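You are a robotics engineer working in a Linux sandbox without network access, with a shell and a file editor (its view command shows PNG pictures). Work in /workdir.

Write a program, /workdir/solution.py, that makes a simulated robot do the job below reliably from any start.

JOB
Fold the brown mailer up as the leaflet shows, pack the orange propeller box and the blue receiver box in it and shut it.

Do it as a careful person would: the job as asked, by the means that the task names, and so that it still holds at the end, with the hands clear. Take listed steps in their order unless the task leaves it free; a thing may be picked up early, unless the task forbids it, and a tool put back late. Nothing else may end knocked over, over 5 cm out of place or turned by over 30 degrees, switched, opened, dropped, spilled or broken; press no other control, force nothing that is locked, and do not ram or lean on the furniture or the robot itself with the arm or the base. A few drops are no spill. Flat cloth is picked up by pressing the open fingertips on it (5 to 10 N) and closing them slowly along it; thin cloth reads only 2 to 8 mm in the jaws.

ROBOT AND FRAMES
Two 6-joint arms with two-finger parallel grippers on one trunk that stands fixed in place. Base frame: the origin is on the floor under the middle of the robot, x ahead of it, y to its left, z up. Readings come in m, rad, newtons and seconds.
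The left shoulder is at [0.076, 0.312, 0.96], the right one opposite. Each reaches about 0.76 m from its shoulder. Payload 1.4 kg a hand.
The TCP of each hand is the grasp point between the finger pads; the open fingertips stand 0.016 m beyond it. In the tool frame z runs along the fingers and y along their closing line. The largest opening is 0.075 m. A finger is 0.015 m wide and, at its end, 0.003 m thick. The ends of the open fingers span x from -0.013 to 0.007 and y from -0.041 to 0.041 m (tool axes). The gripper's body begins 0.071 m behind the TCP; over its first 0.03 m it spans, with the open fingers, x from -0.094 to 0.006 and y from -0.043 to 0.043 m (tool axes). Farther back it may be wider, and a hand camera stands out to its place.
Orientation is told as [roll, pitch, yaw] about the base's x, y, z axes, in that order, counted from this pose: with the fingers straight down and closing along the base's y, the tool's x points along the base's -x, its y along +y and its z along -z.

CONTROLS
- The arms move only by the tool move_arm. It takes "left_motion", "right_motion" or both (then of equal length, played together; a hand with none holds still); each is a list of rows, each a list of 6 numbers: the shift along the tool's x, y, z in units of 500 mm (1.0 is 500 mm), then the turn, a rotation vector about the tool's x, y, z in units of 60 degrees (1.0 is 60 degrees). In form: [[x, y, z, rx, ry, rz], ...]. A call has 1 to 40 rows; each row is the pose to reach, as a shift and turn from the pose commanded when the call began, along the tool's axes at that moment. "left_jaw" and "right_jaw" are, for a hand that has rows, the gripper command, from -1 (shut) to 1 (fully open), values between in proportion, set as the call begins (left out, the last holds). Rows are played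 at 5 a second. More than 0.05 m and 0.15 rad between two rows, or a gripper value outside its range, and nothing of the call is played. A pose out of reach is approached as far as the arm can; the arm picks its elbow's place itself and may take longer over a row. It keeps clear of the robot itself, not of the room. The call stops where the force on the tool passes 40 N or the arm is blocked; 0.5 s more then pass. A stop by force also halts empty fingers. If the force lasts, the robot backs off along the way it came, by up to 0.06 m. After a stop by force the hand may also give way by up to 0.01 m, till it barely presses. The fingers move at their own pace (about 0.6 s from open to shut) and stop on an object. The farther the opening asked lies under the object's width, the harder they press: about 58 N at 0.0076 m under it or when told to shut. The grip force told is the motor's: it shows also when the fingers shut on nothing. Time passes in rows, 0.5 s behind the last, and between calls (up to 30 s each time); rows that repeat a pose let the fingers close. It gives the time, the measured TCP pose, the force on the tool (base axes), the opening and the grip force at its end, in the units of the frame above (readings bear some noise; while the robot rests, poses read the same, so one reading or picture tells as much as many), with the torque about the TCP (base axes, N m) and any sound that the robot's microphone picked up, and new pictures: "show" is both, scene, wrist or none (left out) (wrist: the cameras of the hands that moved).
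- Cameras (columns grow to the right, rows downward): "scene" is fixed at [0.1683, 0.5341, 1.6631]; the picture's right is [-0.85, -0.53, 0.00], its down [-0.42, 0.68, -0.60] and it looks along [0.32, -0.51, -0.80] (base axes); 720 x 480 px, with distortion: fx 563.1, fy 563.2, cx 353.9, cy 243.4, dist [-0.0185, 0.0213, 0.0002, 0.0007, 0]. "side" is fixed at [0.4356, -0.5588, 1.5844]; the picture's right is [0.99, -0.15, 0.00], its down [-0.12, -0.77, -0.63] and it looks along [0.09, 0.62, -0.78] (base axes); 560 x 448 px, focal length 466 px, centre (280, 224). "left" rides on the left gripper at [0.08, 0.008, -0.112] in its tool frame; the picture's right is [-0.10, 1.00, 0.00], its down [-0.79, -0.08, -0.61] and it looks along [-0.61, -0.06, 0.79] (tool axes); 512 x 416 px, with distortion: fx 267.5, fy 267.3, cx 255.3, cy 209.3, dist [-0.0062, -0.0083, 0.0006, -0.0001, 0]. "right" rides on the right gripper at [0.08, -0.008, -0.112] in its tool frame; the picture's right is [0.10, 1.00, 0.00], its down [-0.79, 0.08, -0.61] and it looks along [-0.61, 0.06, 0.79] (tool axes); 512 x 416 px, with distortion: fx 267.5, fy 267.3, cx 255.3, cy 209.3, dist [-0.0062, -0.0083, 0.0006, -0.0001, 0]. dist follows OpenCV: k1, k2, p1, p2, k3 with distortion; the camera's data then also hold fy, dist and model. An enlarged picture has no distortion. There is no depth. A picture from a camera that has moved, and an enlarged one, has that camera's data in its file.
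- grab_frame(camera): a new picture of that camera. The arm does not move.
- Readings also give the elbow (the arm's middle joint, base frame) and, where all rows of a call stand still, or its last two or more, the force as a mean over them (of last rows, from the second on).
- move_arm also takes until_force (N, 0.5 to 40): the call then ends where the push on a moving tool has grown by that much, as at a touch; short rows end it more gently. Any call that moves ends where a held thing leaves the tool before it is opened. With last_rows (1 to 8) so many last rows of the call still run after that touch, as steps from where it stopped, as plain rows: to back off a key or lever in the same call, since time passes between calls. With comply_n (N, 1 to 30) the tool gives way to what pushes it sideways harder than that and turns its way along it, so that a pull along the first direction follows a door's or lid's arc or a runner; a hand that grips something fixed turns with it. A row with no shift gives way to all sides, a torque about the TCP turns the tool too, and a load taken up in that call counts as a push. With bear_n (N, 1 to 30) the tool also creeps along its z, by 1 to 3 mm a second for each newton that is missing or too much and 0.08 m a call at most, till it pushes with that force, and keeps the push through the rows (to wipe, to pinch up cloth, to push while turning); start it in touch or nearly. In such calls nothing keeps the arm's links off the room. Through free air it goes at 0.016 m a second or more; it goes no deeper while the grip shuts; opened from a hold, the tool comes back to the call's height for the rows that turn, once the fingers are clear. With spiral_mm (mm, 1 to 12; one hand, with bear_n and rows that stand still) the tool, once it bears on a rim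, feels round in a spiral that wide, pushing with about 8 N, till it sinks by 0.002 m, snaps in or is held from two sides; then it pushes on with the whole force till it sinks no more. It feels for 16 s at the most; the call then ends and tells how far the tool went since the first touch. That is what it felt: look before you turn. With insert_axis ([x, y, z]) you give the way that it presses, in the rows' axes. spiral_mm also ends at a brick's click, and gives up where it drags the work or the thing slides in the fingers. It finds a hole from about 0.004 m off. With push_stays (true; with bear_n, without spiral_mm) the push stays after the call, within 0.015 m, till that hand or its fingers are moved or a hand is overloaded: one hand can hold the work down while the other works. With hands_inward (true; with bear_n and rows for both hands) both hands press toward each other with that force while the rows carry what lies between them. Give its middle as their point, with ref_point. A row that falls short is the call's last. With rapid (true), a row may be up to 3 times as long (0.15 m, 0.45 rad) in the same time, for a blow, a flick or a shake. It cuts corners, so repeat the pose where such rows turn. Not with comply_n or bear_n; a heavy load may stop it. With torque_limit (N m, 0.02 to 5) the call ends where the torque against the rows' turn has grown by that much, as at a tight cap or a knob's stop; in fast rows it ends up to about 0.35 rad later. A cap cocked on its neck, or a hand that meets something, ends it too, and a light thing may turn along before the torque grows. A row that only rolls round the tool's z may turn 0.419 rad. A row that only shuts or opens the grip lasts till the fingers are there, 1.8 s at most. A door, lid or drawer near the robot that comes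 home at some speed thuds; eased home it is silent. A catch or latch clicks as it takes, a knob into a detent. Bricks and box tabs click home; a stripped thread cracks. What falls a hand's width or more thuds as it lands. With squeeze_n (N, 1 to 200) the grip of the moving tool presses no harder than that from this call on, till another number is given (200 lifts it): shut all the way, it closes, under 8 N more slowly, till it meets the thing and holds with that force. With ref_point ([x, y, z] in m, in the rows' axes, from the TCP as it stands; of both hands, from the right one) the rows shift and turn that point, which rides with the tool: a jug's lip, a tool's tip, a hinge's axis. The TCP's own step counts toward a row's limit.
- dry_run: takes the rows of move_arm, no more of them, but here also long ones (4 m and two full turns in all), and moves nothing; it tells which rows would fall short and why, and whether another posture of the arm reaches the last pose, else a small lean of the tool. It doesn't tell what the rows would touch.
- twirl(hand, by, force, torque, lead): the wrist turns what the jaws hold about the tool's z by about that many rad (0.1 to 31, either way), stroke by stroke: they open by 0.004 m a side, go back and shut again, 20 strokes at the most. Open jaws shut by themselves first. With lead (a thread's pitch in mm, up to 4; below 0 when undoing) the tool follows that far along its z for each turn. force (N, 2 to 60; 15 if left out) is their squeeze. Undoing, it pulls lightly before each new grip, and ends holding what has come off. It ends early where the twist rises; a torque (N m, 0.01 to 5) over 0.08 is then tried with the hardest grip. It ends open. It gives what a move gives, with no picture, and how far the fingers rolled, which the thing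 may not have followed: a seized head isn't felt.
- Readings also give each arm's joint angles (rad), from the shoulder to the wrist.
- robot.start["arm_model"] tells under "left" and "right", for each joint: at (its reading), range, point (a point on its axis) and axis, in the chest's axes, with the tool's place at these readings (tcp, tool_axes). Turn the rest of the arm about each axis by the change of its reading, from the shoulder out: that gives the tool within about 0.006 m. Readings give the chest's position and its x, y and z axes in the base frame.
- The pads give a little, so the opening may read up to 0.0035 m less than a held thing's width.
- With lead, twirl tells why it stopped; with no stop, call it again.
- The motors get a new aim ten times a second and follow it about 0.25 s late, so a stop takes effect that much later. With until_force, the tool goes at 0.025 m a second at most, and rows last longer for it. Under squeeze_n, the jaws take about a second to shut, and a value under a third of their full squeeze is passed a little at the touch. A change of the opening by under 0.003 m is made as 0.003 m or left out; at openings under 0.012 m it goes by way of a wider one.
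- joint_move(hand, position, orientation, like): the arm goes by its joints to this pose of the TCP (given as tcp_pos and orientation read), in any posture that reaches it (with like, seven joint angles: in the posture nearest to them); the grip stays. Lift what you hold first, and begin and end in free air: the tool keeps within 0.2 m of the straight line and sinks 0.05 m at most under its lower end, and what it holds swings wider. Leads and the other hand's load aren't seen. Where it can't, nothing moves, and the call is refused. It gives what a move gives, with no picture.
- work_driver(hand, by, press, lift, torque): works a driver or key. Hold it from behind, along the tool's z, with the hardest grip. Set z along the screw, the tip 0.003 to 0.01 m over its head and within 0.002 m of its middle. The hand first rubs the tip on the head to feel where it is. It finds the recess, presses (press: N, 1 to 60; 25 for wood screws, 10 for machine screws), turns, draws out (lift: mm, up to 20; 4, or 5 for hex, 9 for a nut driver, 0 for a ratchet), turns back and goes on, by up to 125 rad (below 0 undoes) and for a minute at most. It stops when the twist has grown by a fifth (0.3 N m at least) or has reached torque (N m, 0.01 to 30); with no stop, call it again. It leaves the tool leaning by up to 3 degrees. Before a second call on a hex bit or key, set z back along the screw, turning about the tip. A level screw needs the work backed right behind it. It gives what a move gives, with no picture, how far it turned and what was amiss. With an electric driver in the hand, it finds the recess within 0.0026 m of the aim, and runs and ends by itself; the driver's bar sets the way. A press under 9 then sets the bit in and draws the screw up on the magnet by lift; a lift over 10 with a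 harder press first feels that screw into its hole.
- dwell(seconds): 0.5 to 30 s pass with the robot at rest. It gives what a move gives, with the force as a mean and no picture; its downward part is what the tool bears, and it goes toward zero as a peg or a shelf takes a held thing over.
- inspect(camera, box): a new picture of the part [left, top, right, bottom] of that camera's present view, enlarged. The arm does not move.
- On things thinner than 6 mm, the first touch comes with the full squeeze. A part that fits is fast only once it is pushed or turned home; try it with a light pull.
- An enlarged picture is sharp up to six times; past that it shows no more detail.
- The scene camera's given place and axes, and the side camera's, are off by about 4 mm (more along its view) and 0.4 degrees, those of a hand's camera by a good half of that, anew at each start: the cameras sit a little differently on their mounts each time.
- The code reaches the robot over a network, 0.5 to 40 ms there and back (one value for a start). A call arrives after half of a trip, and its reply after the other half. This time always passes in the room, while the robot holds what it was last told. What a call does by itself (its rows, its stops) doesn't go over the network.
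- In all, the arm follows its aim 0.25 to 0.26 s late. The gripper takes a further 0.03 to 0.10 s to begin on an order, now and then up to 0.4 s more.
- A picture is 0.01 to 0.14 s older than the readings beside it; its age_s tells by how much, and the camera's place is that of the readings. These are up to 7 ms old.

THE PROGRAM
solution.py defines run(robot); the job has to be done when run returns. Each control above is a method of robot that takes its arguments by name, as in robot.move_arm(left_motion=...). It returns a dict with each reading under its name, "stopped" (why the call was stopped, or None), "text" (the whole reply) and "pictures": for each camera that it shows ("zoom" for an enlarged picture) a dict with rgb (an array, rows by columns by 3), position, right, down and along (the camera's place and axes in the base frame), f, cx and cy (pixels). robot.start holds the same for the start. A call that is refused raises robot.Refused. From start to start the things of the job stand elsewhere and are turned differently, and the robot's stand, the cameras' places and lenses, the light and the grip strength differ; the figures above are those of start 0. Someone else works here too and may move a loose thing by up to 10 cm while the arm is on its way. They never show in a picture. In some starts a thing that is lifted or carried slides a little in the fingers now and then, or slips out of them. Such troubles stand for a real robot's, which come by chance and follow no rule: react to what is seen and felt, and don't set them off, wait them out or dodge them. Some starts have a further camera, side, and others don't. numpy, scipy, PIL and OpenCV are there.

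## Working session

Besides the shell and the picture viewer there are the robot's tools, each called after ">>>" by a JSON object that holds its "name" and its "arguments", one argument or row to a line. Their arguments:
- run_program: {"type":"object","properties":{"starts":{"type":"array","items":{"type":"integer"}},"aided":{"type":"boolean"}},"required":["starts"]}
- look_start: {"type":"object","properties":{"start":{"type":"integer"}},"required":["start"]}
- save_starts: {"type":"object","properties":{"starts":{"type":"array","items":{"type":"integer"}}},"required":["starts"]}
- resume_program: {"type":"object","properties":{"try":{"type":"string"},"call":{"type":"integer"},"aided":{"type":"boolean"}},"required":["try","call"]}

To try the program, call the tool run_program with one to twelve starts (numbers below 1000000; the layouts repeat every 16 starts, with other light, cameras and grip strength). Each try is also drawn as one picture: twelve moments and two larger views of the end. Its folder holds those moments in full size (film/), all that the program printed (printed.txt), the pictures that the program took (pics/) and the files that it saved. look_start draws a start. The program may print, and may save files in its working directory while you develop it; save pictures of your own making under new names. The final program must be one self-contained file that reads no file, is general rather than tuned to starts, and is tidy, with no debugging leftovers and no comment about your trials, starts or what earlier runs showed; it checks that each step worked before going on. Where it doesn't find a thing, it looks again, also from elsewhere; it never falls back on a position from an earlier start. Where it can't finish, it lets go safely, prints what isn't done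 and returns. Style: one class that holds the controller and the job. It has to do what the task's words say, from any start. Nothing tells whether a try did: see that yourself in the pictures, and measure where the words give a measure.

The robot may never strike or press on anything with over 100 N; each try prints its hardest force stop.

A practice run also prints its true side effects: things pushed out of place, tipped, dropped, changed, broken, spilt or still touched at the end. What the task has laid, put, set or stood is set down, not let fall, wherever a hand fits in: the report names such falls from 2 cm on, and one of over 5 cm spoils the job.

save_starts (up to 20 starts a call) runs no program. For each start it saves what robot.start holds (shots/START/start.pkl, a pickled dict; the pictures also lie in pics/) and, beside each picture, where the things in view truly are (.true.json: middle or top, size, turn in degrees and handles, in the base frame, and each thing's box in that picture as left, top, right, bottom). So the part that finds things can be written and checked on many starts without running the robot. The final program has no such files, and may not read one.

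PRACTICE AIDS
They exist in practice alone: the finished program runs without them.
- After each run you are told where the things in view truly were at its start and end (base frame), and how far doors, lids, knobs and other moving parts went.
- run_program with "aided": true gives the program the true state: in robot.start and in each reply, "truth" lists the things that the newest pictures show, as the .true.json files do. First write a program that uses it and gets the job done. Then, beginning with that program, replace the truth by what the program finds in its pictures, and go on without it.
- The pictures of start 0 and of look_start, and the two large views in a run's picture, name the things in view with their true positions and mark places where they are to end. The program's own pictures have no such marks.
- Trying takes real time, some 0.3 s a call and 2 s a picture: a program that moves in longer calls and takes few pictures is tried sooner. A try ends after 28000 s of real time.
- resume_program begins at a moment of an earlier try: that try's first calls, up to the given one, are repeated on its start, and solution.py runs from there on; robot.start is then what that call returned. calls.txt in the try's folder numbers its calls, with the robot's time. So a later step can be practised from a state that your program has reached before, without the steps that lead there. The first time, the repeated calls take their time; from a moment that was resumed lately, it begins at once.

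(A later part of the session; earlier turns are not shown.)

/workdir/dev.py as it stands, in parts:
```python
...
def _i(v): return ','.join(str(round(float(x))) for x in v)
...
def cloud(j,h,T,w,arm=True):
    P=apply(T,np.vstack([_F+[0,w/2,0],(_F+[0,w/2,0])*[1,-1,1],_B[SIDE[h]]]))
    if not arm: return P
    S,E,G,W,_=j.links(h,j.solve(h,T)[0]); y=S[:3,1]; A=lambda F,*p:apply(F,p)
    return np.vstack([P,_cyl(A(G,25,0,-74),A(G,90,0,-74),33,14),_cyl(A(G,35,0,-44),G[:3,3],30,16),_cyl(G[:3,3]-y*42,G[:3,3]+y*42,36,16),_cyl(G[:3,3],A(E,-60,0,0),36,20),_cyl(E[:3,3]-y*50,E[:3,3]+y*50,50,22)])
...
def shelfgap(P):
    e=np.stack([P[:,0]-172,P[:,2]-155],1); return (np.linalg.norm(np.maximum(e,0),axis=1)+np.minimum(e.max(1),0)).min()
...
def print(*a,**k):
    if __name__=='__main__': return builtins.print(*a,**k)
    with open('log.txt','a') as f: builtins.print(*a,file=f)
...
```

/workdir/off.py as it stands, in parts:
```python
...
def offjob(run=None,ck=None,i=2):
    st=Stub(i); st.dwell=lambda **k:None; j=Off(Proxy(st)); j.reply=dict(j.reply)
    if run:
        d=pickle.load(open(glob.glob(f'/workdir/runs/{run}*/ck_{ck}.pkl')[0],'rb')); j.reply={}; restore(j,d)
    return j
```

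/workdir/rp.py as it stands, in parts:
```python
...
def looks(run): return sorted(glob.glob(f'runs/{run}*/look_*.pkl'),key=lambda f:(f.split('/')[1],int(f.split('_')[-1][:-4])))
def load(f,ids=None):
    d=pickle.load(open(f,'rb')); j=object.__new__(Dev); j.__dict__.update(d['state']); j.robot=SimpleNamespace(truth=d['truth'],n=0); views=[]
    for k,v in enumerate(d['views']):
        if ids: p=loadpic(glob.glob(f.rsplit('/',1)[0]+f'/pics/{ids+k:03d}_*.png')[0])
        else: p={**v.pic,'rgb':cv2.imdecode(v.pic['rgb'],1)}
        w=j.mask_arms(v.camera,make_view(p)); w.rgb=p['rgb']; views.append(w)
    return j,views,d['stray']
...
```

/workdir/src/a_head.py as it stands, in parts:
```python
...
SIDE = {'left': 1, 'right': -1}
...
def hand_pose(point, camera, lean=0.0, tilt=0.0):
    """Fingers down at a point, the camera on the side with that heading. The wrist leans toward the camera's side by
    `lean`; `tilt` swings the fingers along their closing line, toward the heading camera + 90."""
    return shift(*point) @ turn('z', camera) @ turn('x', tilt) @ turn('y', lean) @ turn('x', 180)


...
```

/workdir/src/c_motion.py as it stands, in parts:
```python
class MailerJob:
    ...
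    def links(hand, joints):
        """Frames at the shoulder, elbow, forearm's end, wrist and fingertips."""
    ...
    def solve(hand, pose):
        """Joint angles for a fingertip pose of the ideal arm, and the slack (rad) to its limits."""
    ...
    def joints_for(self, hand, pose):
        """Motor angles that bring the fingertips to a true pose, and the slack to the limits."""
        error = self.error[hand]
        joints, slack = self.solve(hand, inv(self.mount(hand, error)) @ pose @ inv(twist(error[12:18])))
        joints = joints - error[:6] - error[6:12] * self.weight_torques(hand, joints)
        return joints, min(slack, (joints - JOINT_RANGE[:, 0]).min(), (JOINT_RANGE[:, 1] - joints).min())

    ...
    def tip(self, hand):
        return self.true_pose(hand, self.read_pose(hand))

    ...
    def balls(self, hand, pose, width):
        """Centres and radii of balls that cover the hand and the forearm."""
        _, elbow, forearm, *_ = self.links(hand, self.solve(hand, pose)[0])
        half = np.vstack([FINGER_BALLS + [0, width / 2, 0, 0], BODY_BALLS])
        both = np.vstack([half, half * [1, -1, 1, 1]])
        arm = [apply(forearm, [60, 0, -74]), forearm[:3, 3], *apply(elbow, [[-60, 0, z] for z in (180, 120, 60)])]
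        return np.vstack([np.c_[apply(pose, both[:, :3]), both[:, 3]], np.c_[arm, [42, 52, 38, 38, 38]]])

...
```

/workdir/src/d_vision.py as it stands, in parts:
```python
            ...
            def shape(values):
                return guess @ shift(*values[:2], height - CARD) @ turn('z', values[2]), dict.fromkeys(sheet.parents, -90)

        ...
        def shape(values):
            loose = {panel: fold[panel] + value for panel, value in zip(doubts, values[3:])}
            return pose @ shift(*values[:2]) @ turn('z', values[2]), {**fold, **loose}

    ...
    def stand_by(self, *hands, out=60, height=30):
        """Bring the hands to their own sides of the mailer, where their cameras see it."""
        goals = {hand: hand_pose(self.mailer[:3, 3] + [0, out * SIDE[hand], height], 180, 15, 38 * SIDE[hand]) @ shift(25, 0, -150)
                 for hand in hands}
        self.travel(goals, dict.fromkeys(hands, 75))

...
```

```bash
cd /workdir && cat > t3.py <<'E'
exec(open('rp.py').read())
j,views,st=load('runs/089_start43/look_93.pkl')
for h in SIDE:
    print(h,'aim',j.aim[h][:3,3],'tip',j.tip(h)[:3,3],np.round(j.reply[h+'_joint angles'],2).tolist(),np.round(j.joints_for(h,j.aim[h])[0],2).tolist())
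o=offjob('089_start43','clear_way'); o.__dict__.update({k:v for k,v in j.__dict__.items() if k!='robot'}); o.reply=dict(j.reply); tips={h:j.tip(h) for h in SIDE}
o.aim={h:hand_pose([300,330*s,165],150*s,14) for h,s in SIDE.items()}
def p(paths,jaws=None,**k):
    n=max(map(len,paths.values()))
    for i in range(n):
        T={h:paths[h][min(i,len(paths[h])-1)] for h in SIDE}
        P={h:cloud(o,h,T[h],75) for h in SIDE}
        print(i,*[(h[0],_i(T[h][:3,3]),round(np.linalg.norm((T[h]-tips[h])[:3,3])),round(shelfgap(P[h])),round(P[h][:,0].min())) for h in SIDE],round(cKDTree(P['left']).query(P['right'])[0].min()))
o.play=p; o.stand_by(*SIDE)
E
python t3.py;  python - <<'E'
exec(open('/workdir/rp.py').read())
j,views,st=load('runs/089_start43/look_93.pkl')
csheet([cv2.resize(v.rgb,(440,int(440*v.rgb.shape[0]/v.rgb.shape[1]))) for v in views[2:]]+[np.array(__import__('PIL.Image').Image.open(sorted(glob.glob('runs/089_start43/film/*'))[3]).convert('RGB').resize((440,293)))],3,'v/a.png')
E
```

```text
left aim [236.2  91.2 139.1] tip [267.7 219.6 158.6] [0.16, -0.35, 0.0, 2.41, 0.72, 1.31, 0.03] [0.5, -0.29, 2.63, 0.23, 1.17, 0.76]
right aim [ 236.2 -199.2  139.1] tip [ 255.2 -241.2  153.3] [-0.11, -0.37, 0.0, 2.48, 0.76, 1.08, -0.24] [-0.07, -0.42, 2.66, 0.58, 0.92, 0.02]
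0 ('l', '300,330,165', 115, 100, -15) ('r', '300,-330,165', 100, 100, -15) 483
1 ('l', '296,316,164', 101, 95, -23) ('r', '294,-317,164', 86, 93, -22) 483
2 ('l', '292,302,163', 86, 90, -30) ('r', '287,-304,162', 71, 86, -29) 471
3 ('l', '289,288,162', 72, 85, -37) ('r', '281,-291,160', 56, 79, -36) 459
4 ('l', '285,274,161', 57, 80, -43) ('r', '274,-278,159', 42, 73, -43) 447
5 ('l', '281,260,161', 42, 76, -51) ('r', '268,-265,158', 27, 68, -49) 435
6 ('l', '277,246,160', 28, 72, -59) ('r', '262,-252,156', 13, 63, -55) 419
7 ('l', '274,232,159', 14, 68, -66) ('r', '255,-238,154', 3, 59, -61) 395
8 ('l', '270,218,158', 3, 64, -72) ('r', '249,-225,153', 17, 55, -66) 370
9 ('l', '266,204,157', 16, 61, -76) ('r', '243,-212,152', 32, 52, -70) 345
10 ('l', '262,190,156', 31, 58, -80) ('r', '236,-199,150', 46, 41, -74) 320
11 ('l', '259,175,155', 45, 56, -83) ('r', '236,-199,139', 48, 38, -69) 306
12 ('l', '255,161,154', 60, 54, -85) ('r', '236,-199,139', 48, 38, -69) 292
13 ('l', '251,147,154', 74, 52, -85) ('r', '236,-199,139', 48, 38, -69) 279
14 ('l', '247,133,153', 89, 51, -84) ('r', '236,-199,139', 48, 38, -69) 265
15 ('l', '244,119,152', 103, 50, -82) ('r', '236,-199,139', 48, 38, -69) 252
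16 ('l', '240,105,151', 118, 47, -78) ('r', '236,-199,139', 48, 38, -69) 239
17 ('l', '236,91,150', 132, 41, -73) ('r', '236,-199,139', 48, 38, -69) 225
18 ('l', '236,91,139', 134, 38, -67) ('r', '236,-199,139', 48, 38, -69) 225
19 ('l', '236,91,139', 134, 38, -67) ('r', '236,-199,139', 48, 38, -69) 225
```

View /workdir/v/a.png

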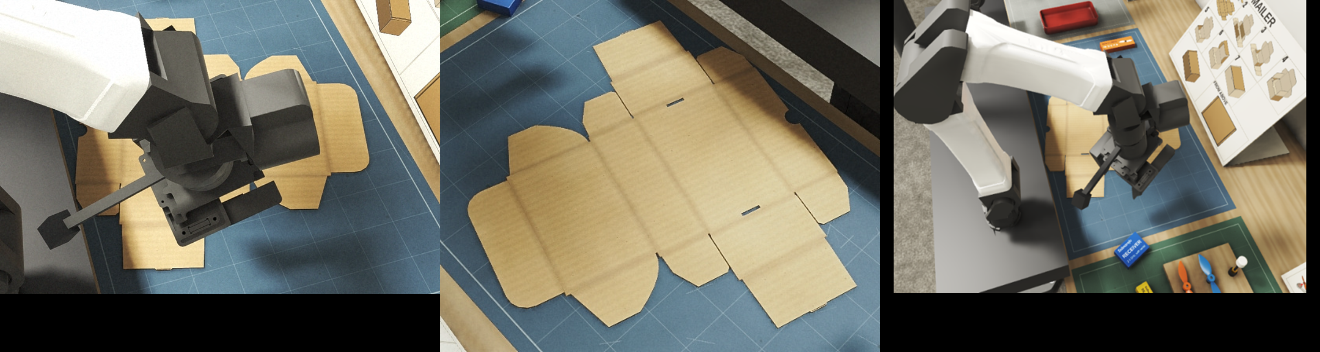

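```bash
cd /workdir && grep -A16 "STOP 579" runs/089_start36/log.txt | tail -7 | cut -c1-130; grep -h -E "(above|at|gripped) blue" runs/08[89]*/log.txt | cut -c1-100 | grep -E "at blue|gripped" | paste - - | awk '{print $5,$7,$9,$13,"|",$22,$24,$26,$28}'
cat > t3.py <<'E'
exec(open('rp.py').read())
def own(j,h,T,w=75):
    S,E,*_=j.links(h,j.solve(h,T)[0]); B=j.balls(h,T,w)[:22]
    A=np.vstack([np.linspace(S[:3,3],E[:3,3],8)]); d=cdist(B[:,:3],A)-B[:,3:]
    return round(d.min()),np.unravel_index(d.argmin(),d.shape)
j,views,st=load('runs/089_start43/look_93.pkl')
for h in SIDE: print(h,own(j,h,j.tip(h)),own(j,h,j.aim[h]))
R=[]
for f in looks('08[689]'):
    D=pickle.load(open(f,'rb')); j=object.__new__(Dev); j.__dict__.update(D['state'])
    for h in SIDE: R.append((own(j,h,j.tip(h))[0],round(np.linalg.norm((j.tip(h)-j.aim[h])[:3,3])),f[5:],h))
for r in sorted(R)[:14]: print(r)
E
python t3.py
```

```text
610 above blue r 289,-78,47 e 1,-4,0 F -1,0,1 w 75 box 18,6,35 tilt 0
612 at blue r 293,-88,5 e 0,2,1 F -1,3,4 w 75 box 7,4,-6 tilt 0
614 gripped blue r 293,-91,4 e 1,-1,0 F 0,-2,4 w 64 box 7,0,-8 tilt 0
617 over blue r 1,-22,76 e 1,-2,-1 F 1,-1,-1 w 64 box 3,2,-5 tilt 1
620 down blue r 0,-11,6 e 0,-9,1 F 1,-4,8 w 64 box 4,4,-6 tilt 2
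626 look eic 0.47 [3.6 1.6] 0 
626 packed blue 45,43,0
340,79,6 0,1,2 -1,-1,1 4,7,-4 | -1,-1,1 -1,1,1 64 3,4,-6
240,105,4 -1,0,0 1,3,-1 -2,5,-4 | -1,1,0 0,0,1 64 -2,1,-3
340,-27,5 3,-2,1 0,1,0 1,10,-3 | 2,-2,2 0,-1,-1 64 0,6,-4
333,-96,5 -1,-1,1 -1,0,-1 2,7,-4 | -1,-1,1 0,0,0 64 1,3,-5
270,-43,5 0,1,1 -1,1,1 1,4,-4 | 1,1,1 -1,2,2 64 2,1,-5
331,-132,5 0,0,1 0,-2,12 0,8,-3 | 0,0,1 -1,-1,9 64 0,5,-3
164,221,3 1,0,-1 -1,0,1 0,-5,-5 | 1,0,0 0,0,0 64 -1,-1,-5
307,-121,3 1,0,-1 1,1,0 -2,5,-4 | 0,0,0 -1,1,0 64 -3,0,-4
305,64,5 0,0,1 1,1,0 27,72,-11 | 0,0,0 0,-1,0 0 27,72,-11
235,97,5 2,1,1 0,0,0 0,-1,-3 | 1,1,1 1,0,1 45 0,0,-4
303,105,5 0,0,1 0,-2,0 1,-4,-4 | 0,0,1 0,-1,0 64 0,0,-4
-21,331,5 0,-1,1 1,0,0 -4,7,-2 | 0,-1,1 1,0,1 64 -4,5,-3
293,-88,5 0,2,1 -1,3,4 7,4,-6 | 1,-1,0 0,-2,4 64 7,0,-8
283,51,5 0,0,1 -1,2,2 2,2,-5 | 0,0,0 0,-1,0 64 1,-2,-5
280,79,5 0,0,1 0,-1,0 1,4,-3 | 0,0,1 1,1,0 64 0,1,-4
345,-119,6 0,0,2 -2,1,8 1,5,-2 | 1,-2,2 0,1,7 64 0,1,-3
168,48,6 1,0,2 0,1,1 -5,1,-3 | 1,0,1 0,1,0 44 -6,-1,-5
296,96,6 0,1,2 0,-3,0 -2,1,-2 | 0,1,1 -1,-2,0 64 -4,-4,-3
341,-80,5 1,-1,1 1,2,0 1,0,-3 | 2,-1,2 0,-1,1 64 1,-3,-4
218,111,5 0,0,1 0,-2,0 -4,11,-2 | 0,0,0 0,2,2 64 -5,6,-4
340,101,4 1,1,0 -1,-3,0 6,-3,-6 | 0,0,0 -1,0,0 64 4,0,-7
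left (57, (np.int64(10), np.int64(0))) (116, (np.int64(10), np.int64(0)))
right (46, (np.int64(10), np.int64(0))) (33, (np.int64(21), np.int64(0)))
(43, 46, '088_start27/look_93.pkl', 'right')
(46, 48, '089_start43/look_93.pkl', 'right')
(57, 134, '089_start43/look_93.pkl', 'left')
(60, 135, '088_start27/look_93.pkl', 'left')
(62, 2, '089_start49/look_76.pkl', 'right')
(62, 3, '089_start43/look_254.pkl', 'right')
(63, 2, '089_start43/look_307.pkl', 'right')
(64, 1, '089_start43/look_276.pkl', 'right')
(64, 1, '089_start43/look_296.pkl', 'right')
(65, 1, '089_start49/look_85.pkl', 'left')
(66, 1, '088_start27/look_241.pkl', 'right')
(66, 1, '089_start51/look_94.pkl', 'left')
(67, 1, '088_start27/look_207.pkl', 'right')
(67, 1, '088_start27/look_228.pkl', 'right')
```

```bash
cd /workdir; wc -l src/*.py; cat src/a_head.py src/c_motion.py
```

```text
   88 src/a_head.py
  234 src/b_card.py
  264 src/c_motion.py
  235 src/d_vision.py
  325 src/f_steps.py
  104 src/g_pack.py
  138 src/h_shut.py
  214 src/y_job.py
    4 src/z_run.py
 1606 total
"""Fold the mailer, pack the two boxes and shut it.

Lengths are in mm and angles in degrees, except joint angles (rad). Poses are 4x4 matrices. The world frame is the
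robot's base frame lifted to the table top. The mailer frame lies under the middle of the mailer's floor, with X along
its long side and Y toward the lid. A hand's pose is that of the point between its fingertips.
"""
import re
from contextlib import suppress
from itertools import product
from types import SimpleNamespace

import cv2
import numpy as np
from scipy.optimize import least_squares
from scipy.spatial import KDTree
from scipy.spatial.distance import cdist
from scipy.spatial.transform import Rotation

SIDE = {'left': 1, 'right': -1}
OTHER = {'left': 'right', 'right': 'left'}
TABLE_HEIGHT = 740.0
CARD = 1.5
JOINT_RANGE = np.array([[-2.58, 3.02], [-1.54, 2.06], [0.035, 3.05], [-1.536, 1.536], [0.035, 3.107], [-2.06, 2.06]])
PLAN = np.stack(np.meshgrid(np.arange(130, 830, 4), np.arange(-600, 600, 4), indexing='ij'), -1)
SHELF = 172, 155
FINGER_BALLS = np.array([[-2, 2, -7, 8], [-10, 4, -26, 17], [-22, 6, -50, 26], [-55, 8, -72, 26], [-14, 10, -72, 22]])
FINGER_HULL = np.array([[x, y, z] for z, back, thick in ((2, -10, 5), (-30, -34, 12), (-72, -95, 27)) for x in (back, 8) for y in (-2, thick)])
FINGER_APEX = np.array([5.0, 38.8, 0])
BODY_BALLS = np.array([[-80, 24, -96, 26], [-14, 24, -94, 24], [-48, 0, -135, 34], [-48, 0, -185, 36], [40, 0, -129, 14],
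                       [82, 6, -130, 22]])


def shift(x=0.0, y=0.0, z=0.0):
    pose = np.eye(4)
    pose[:3, 3] = x, y, z
    return pose


def turn(axis, degrees):
    """Rotation about the axis 'x', 'y' or 'z'."""
    i, j = {'x': (1, 2), 'y': (2, 0), 'z': (0, 1)}[axis]
    pose = np.eye(4)
    pose[i, i] = pose[j, j] = cos(degrees)
    pose[j, i] = sin(degrees)
    pose[i, j] = -pose[j, i]
    return pose


def twist(six):
    """Pose from a shift and a rotation vector in rad."""
    pose = shift(*six[:3])
    pose[:3, :3] = cv2.Rodrigues(np.array(six[3:], float))[0]
    return pose


def untwist(pose):
    return np.r_[pose[:3, 3], Rotation.from_matrix(pose[:3, :3]).as_rotvec()]


def sin(degrees):
    return np.sin(np.radians(degrees))


def cos(degrees):
    return np.cos(np.radians(degrees))


def wrap(degrees, period=360):
    return (degrees + period / 2) % period - period / 2


def heading(vector):
    return np.degrees(np.arctan2(vector[1], vector[0]))


def apply(pose, points):
    return np.asarray(points, float) @ pose[:3, :3].T + pose[:3, 3]


def hand_pose(point, camera, lean=0.0, tilt=0.0):
    """Fingers down at a point, the camera on the side with that heading. The wrist leans toward the camera's side by
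    `lean`; `tilt` swings the fingers along their closing line, toward the heading camera + 90."""
    return shift(*point) @ turn('z', camera) @ turn('x', tilt) @ turn('y', lean) @ turn('x', 180)


inv = np.linalg.inv


class MailerJob:
    """Controller and job. A step that is cut short raises InterruptedError: its stage is then taken up again from what
    is seen. RuntimeError ends the job."""

    def __init__(self, robot):
        self.robot = robot
        self.reply = robot.start
        self.error = {hand: np.zeros(24) for hand in SIDE}
        self.command = {hand: self.read_pose(hand) for hand in SIDE}
        self.aim = {hand: self.tip(hand) for hand in SIDE}
        pictures = {camera: make_view(picture) for camera, picture in robot.start['pictures'].items()}
        self.seat = {hand: inv(self.read_pose(hand)) @ pictures[hand].given for hand in SIDE}
        self.fixed = {camera: view for camera, view in pictures.items() if camera not in SIDE}
        self.skew = {camera: np.zeros(6) for camera in pictures}
        self.mat = np.array([[130.0, -600], [830, 600]])
        self.mailer = self.seen_at = self.crosswise = self.bench = self.shutting = shift(400)
        self.fold, self.otherwise, self.doubt = dict(FLAT), dict(FLAT), {}
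        self.box = {}
        self.clicks = 0

    # ---------------------------------------------------------------- arm model

    @staticmethod
    def links(hand, joints):
        """Frames at the shoulder, elbow, forearm's end, wrist and fingertips."""
        side, q = SIDE[hand], np.degrees(joints)
        shoulder = shift(60, 300 * side, 960 - TABLE_HEIGHT) @ turn('z', -side * q[0]) @ shift(20) @ turn('y', q[1])
        elbow = shoulder @ shift(z=264) @ turn('y', q[2])
        forearm = elbow @ shift(-60, 0, 245) @ turn('y', q[3] - 180)
        wrist = forearm @ shift(z=-74) @ turn('x', side * (q[4] - 90))
        return shoulder, elbow, forearm, wrist, wrist @ turn('z', side * q[5]) @ turn('y', 180) @ shift(44, 0, 182.3)

    @staticmethod
    def solve(hand, pose):
        """Joint angles for a fingertip pose of the ideal arm, and the slack (rad) to its limits."""
        side = SIDE[hand]
        wrist = apply(pose, [-44, 0, -182.3]) - [60, 300 * side, 960 - TABLE_HEIGHT]
        swing = np.arctan2(wrist[1], wrist[0])
        m = turn('z', -np.degrees(swing)) @ pose @ turn('y', 180)
        pitch = np.arctan2(m[0, 2], m[2, 2])
        out, up = np.hypot(*wrist[:2]) - 20 + 74 * np.sin(pitch), wrist[2] + 74 * np.cos(pitch)
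        upper, fore = 264, np.hypot(245, 60)
        stretch = (out ** 2 + up ** 2 - upper ** 2 - fore ** 2) / (2 * upper * fore)
        bend = np.arccos(np.clip(stretch, -1, 1))
        q2 = np.arctan2(out, up) - np.arctan2(fore * np.sin(bend), upper + fore * np.cos(bend))
        q3 = bend + np.arctan2(60, 245)
        q = np.array([-side * swing, q2, q3, pitch + np.pi - q2 - q3, np.pi / 2 - side * np.arcsin(np.clip(m[1, 2], -1, 1)),
                      side * np.arctan2(m[1, 0], m[1, 1])])
        return q, min((q - JOINT_RANGE[:, 0]).min(), (JOINT_RANGE[:, 1] - q).min(), 2 * (0.97 - stretch))

    def weight_torques(self, hand, joints):
        shoulder, elbow, forearm, wrist, tips = self.links(hand, joints)
        pivots = np.array([frame[:3, 3] for frame in (shoulder, elbow, forearm, wrist, wrist)])
        axes = np.array([shoulder[:3, 1]] * 3 + [SIDE[hand] * wrist[:3, 0], SIDE[hand] * wrist[:3, 2]])
        centres = np.array([pivots[:2].mean(0), pivots[1:3].mean(0), pivots[3], pivots[3], apply(tips, [-40, 0, -96])])
        arms = (centres[None] - pivots[:, None]) * np.triu(np.tile([1.5, 1.0, 0.45, 0.4, 0.6], (5, 1)))[..., None]
        arms = arms.sum(1) * 9.8e-3
        return np.r_[0, arms[:, 0] * axes[:, 1] - arms[:, 1] * axes[:, 0]]

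    def mount(self, hand, error):
        foot = shift(60, 300 * SIDE[hand], 180)
        return foot @ twist(error[18:24]) @ inv(foot)

    def true_pose(self, hand, read):
        """Where the fingertips are when the motors give this pose. The error holds the joints' offsets and sag, and the
        misalignments of the hand and of the arm's foot."""
        error, joints = self.error[hand], self.solve(hand, read)[0]
        joints = joints + error[:6] + error[6:12] * self.weight_torques(hand, joints)
        return self.mount(hand, error) @ self.links(hand, joints)[-1] @ twist(error[12:18])

    def joints_for(self, hand, pose):
        """Motor angles that bring the fingertips to a true pose, and the slack to the limits."""
        error = self.error[hand]
        joints, slack = self.solve(hand, inv(self.mount(hand, error)) @ pose @ inv(twist(error[12:18])))
        joints = joints - error[:6] - error[6:12] * self.weight_torques(hand, joints)
        return joints, min(slack, (joints - JOINT_RANGE[:, 0]).min(), (JOINT_RANGE[:, 1] - joints).min())

    # ---------------------------------------------------------------- readings

    def read_pose(self, hand):
        pose = shift(*np.array(self.reply[hand + '_tcp_pos']) * 1000 - [0, 0, TABLE_HEIGHT])
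        pose[:3, :3] = Rotation.from_euler('xyz', self.reply[hand + '_orientation']).as_matrix()
        return pose @ turn('y', 180) @ shift(z=16)

    def tip(self, hand):
        return self.true_pose(hand, self.read_pose(hand))

    def local_tip(self, hand):
        return inv(self.mailer) @ self.tip(hand)

    def opening(self, hand):
        return self.reply[hand + '_grip_width'] * 1000

    def push(self, hand):
        return self.reply[hand + '_force'][2]

    # ---------------------------------------------------------------- motion

    def play(self, paths, jaws=None, **options):
        """Play a list of true poses for each hand, one a row."""
        count = max(len(path) for path in paths.values())
        paths = {hand: path + path[-1:] * (count - len(path)) for hand, path in paths.items()}
        motions, ends = {}, {}
        for hand, path in paths.items():
            solved = [self.joints_for(hand, pose) for pose in path[:40]]
            if min(slack for _, slack in solved) < -0.04:
                raise InterruptedError(f'the {hand} arm cannot reach')
            reads = [self.links(hand, joints)[-1] for joints, _ in solved]
            rows = [untwist(inv(self.command[hand] @ shift(z=-16)) @ read @ shift(z=-16)) for read in reads]
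            motions[hand + '_motion'] = (rows / np.repeat([500, np.pi / 3], 3)).tolist()
            if jaws and hand in jaws:
                motions[hand + '_jaw'] = float(np.clip(jaws[hand] / 37.5 - 1, -1, 1))
            ends[hand] = reads[-1], path[len(reads) - 1]
        self.reply = self.robot.move_arm(**motions, **options)
        self.clicks += 'click' in self.reply['text']
        stop, played = self.reply['stopped'], 40
        if stop:
            paths = {hand: paths.get(hand, [self.aim[hand]] * count) for hand in SIDE}
        for hand in paths:
            self.command[hand], self.aim[hand] = (self.read_pose(hand), self.tip(hand)) if stop else ends[hand]
        if stop:
            if 'left the tool' not in stop:
                raise InterruptedError('a hand has met something')
            played = min(count - 1, int(re.search(r'row (\d+)', stop).group(1)))
            paths = {hand: path[:played] + self.line(self.aim[hand], [path[played]], 20) + path[played + 1:]
                     for hand, path in paths.items()}
        if played < count:
            self.play({hand: path[played:] for hand, path in paths.items()}, jaws, **options)

    def resync(self, hand):
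        """In free air, put the robot's commanded pose back to one that is known here."""
        self.command[hand], self.aim[hand] = self.read_pose(hand), self.tip(hand)
        self.reply = self.robot.joint_move(hand=hand, position=self.reply[hand + '_tcp_pos'],
                                           orientation=self.reply[hand + '_orientation'], like=self.reply[hand + '_joint angles'])

    def line(self, start, poses, pace):
        """Rows along straight pieces through the poses, at most `pace` mm apart."""
        rows = []
        for end in poses:
            way, swing = end[:3, 3] - start[:3, 3], untwist(inv(start) @ end)[3:]
            count = int(max(np.linalg.norm(way) / pace, np.linalg.norm(swing) / min(0.12, pace / 100)) + 0.999) or 1
            rows += [shift(*way * k) @ start @ twist([0, 0, 0, *swing * k]) for k in np.arange(1, count + 1) / count]
            start = end
        return rows

    def glide(self, ways, pace=20, rest=1, jaws=None, **options):
        """Move each hand along straight pieces through its poses, then let it rest for some rows."""
        rows = {hand: self.line(self.aim[hand], poses, pace) for hand, poses in ways.items()}
        self.play({hand: path + path[-1:] * rest for hand, path in rows.items()}, jaws, **options)

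    def move(self, hand, *poses, jaw=None, **options):
        self.glide({hand: poses or [self.aim[hand]]}, jaws=None if jaw is None else {hand: jaw}, **options)

    def rise(self, hand, height, **options):
        self.move(hand, shift(z=height) @ self.aim[hand], **options)

    def balls(self, hand, pose, width):
        """Centres and radii of balls that cover the hand and the forearm."""
        _, elbow, forearm, *_ = self.links(hand, self.solve(hand, pose)[0])
        half = np.vstack([FINGER_BALLS + [0, width / 2, 0, 0], BODY_BALLS])
        both = np.vstack([half, half * [1, -1, 1, 1]])
        arm = [apply(forearm, [60, 0, -74]), forearm[:3, 3], *apply(elbow, [[-60, 0, z] for z in (180, 120, 60)])]
        return np.vstack([np.c_[apply(pose, both[:, :3]), both[:, 3]], np.c_[arm, [42, 52, 38, 38, 38]]])

    @staticmethod
    def shelf_gap(balls):
        return (np.maximum(balls[:, 0] - SHELF[0], balls[:, 2] - SHELF[1]) - balls[:, 3]).min()

    def reachable(self, hand, poses):
        """The least slack along the poses; negative also where the hand would come near the robot's own shelf."""
        return min(min(self.joints_for(hand, pose)[1], self.shelf_gap(self.balls(hand, pose, 20)) / 100 - 0.08) for pose in poses)

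    def first_in_reach(self, hand, poses):
        """The first of several poses that the arm reaches, or else the one that it misses least."""
        return max(poses, key=lambda pose: min(0.02, self.reachable(hand, [pose])))

    def obstacles(self, hands):
        """Balls that cover the raised card and those hands."""
        card = np.vstack([np.vstack([outline, (outline[::2] + outline.mean(0)) / 2]) for outline in self.outline()])
        card = card[card[:, 2] > 15]
        return np.vstack([np.c_[card, np.full(len(card), 4)], [[0, 0, -999, 0]],
                          *[self.balls(hand, self.aim[hand], self.opening(hand)) for hand in hands]])

    @staticmethod
    def apart(balls, others):
        return (cdist(balls[:, :3], others[:, :3]) - balls[:, 3:] - others[:, 3]).min()

    def gap(self, hand, pose, width, obstacles):
        balls = self.balls(hand, pose, width)
        leaflet = max(560, self.mat[1, 0] - 65) + 0.5 * balls[:, 2] - balls[:, 0] - balls[:, 3]
        return min(self.apart(balls, obstacles), self.shelf_gap(balls), (balls[:, 2] - balls[:, 3]).min() - 20, leaflet.min() + 10,
                   self.clutter_gap(balls))

    def clutter_gap(self, balls):
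        """How far the balls keep from the low things that lie beside the mat."""
        inward = np.minimum(balls[:, 1] - self.mat[0, 1], self.mat[1, 1] - balls[:, 1])
        return (np.maximum(inward + 60, balls[:, 2] - 45) - balls[:, 3]).min()

    def swing(self, hand, *stops):
        """Poses along straight pieces between the stops, turning the way that the joints allow."""
        for start, end in zip(stops, stops[1:]):
            first, last = self.joints_for(hand, start)[0], self.joints_for(hand, end)[0]
            for k in np.linspace(0, 1, 2 + int(np.abs(last - first).max() / 0.08))[1:-1]:
                pose = self.true_pose(hand, self.links(hand, first + k * (last - first))[-1])
                pose[:3, 3] = start[:3, 3] + k * (end[:3, 3] - start[:3, 3])
                yield pose
            yield end

    def route(self, hand, goal, width, obstacles):
        """The rows of the freest of several ways to the goal: up, over and down."""
        def cost(rows):
            slack = min(self.joints_for(hand, pose)[1] for pose in rows)
            return len(rows) + 1e6 * max(0, -slack) + sum(max(0, 30 - self.gap(hand, pose, width, obstacles)) ** 2 / 20 for pose in rows)

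        def lifted(pose, height):
            return max((shift(z=k * max(0, height - pose[2, 3])) @ pose for k in (1, 0.6, 0.3, 0)),
                       key=lambda stop: min(0.02, self.joints_for(hand, stop)[1]))

        best = np.inf, None
        for via in ([], [hand_pose([320, self.mailer[1, 3] + 150 * SIDE[hand], 140], 150 * SIDE[hand], 15)], [self.parked(hand)]):
            for height in (70, 110, 150, 200):
                stops = [lifted(pose, height) for pose in (self.aim[hand], *via, goal)]
                rows = self.line(self.aim[hand], [stops[0], *self.swing(hand, *stops), goal], 35)
                best = min(best, (cost(rows), rows), key=lambda choice: choice[0])
            if best[0] < 150:
                break
        return best[1]

    def travel(self, goals, jaws=None):
        """Bring the hands to their goals through free air. One that bears on the mailer's floor first rises out of it."""
        for hand in goals:
            if self.aim[hand][2, 3] < 10:
                self.rise(hand, 75 - self.aim[hand][2, 3], rest=0)
        obstacles = self.obstacles([hand for hand in SIDE if hand not in goals])
        routes = {hand: self.route(hand, goal, (jaws or {}).get(hand, self.opening(hand)), obstacles) for hand, goal in goals.items()}
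        self.play({hand: rows + rows[-1:] for hand, rows in routes.items()}, jaws, squeeze_n=200)

    def parked(self, hand):
        return hand_pose([300, 330 * SIDE[hand], 170], 150 * SIDE[hand], 10)

    def at(self, point, camera, lean=0.0, tilt=0.0):
        """A hand pose given in the mailer frame."""
        return self.mailer @ hand_pose(point, camera, lean, tilt)

    def press(self, hand, force, depth=28):
        """Lower a hand until it bears on something with that force."""
        def bearing():
            return self.tip(hand)[2, 3] - self.aim[hand][2, 3] > 2.2

        lowest = self.aim[hand][2, 3] - depth
        while self.aim[hand][2, 3] > lowest and not (bearing() and self.push(hand) > force - 1.5):
            self.rise(hand, -np.clip((force - self.push(hand)) / 3, 1, 3), rest=0)
        if not bearing():
            raise InterruptedError('a hand has found nothing to bear on')

    def draw_back(self, hand):
        """Draw a hand back along its fingers from whatever it touches."""
        ways = [shift(z=up) @ self.tip(hand) @ shift(z=-back) for up, back in ((10, 80), (10, 50), (0, 30), (0, 0))]
        self.move(hand, shift(z=2) @ self.tip(hand), self.first_in_reach(hand, ways))

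    def let_go(self):
        for hand in SIDE:
            self.move(hand, self.tip(hand), jaw=min(75, self.opening(hand) + 10), rest=3, squeeze_n=200)
            self.draw_back(hand)
```

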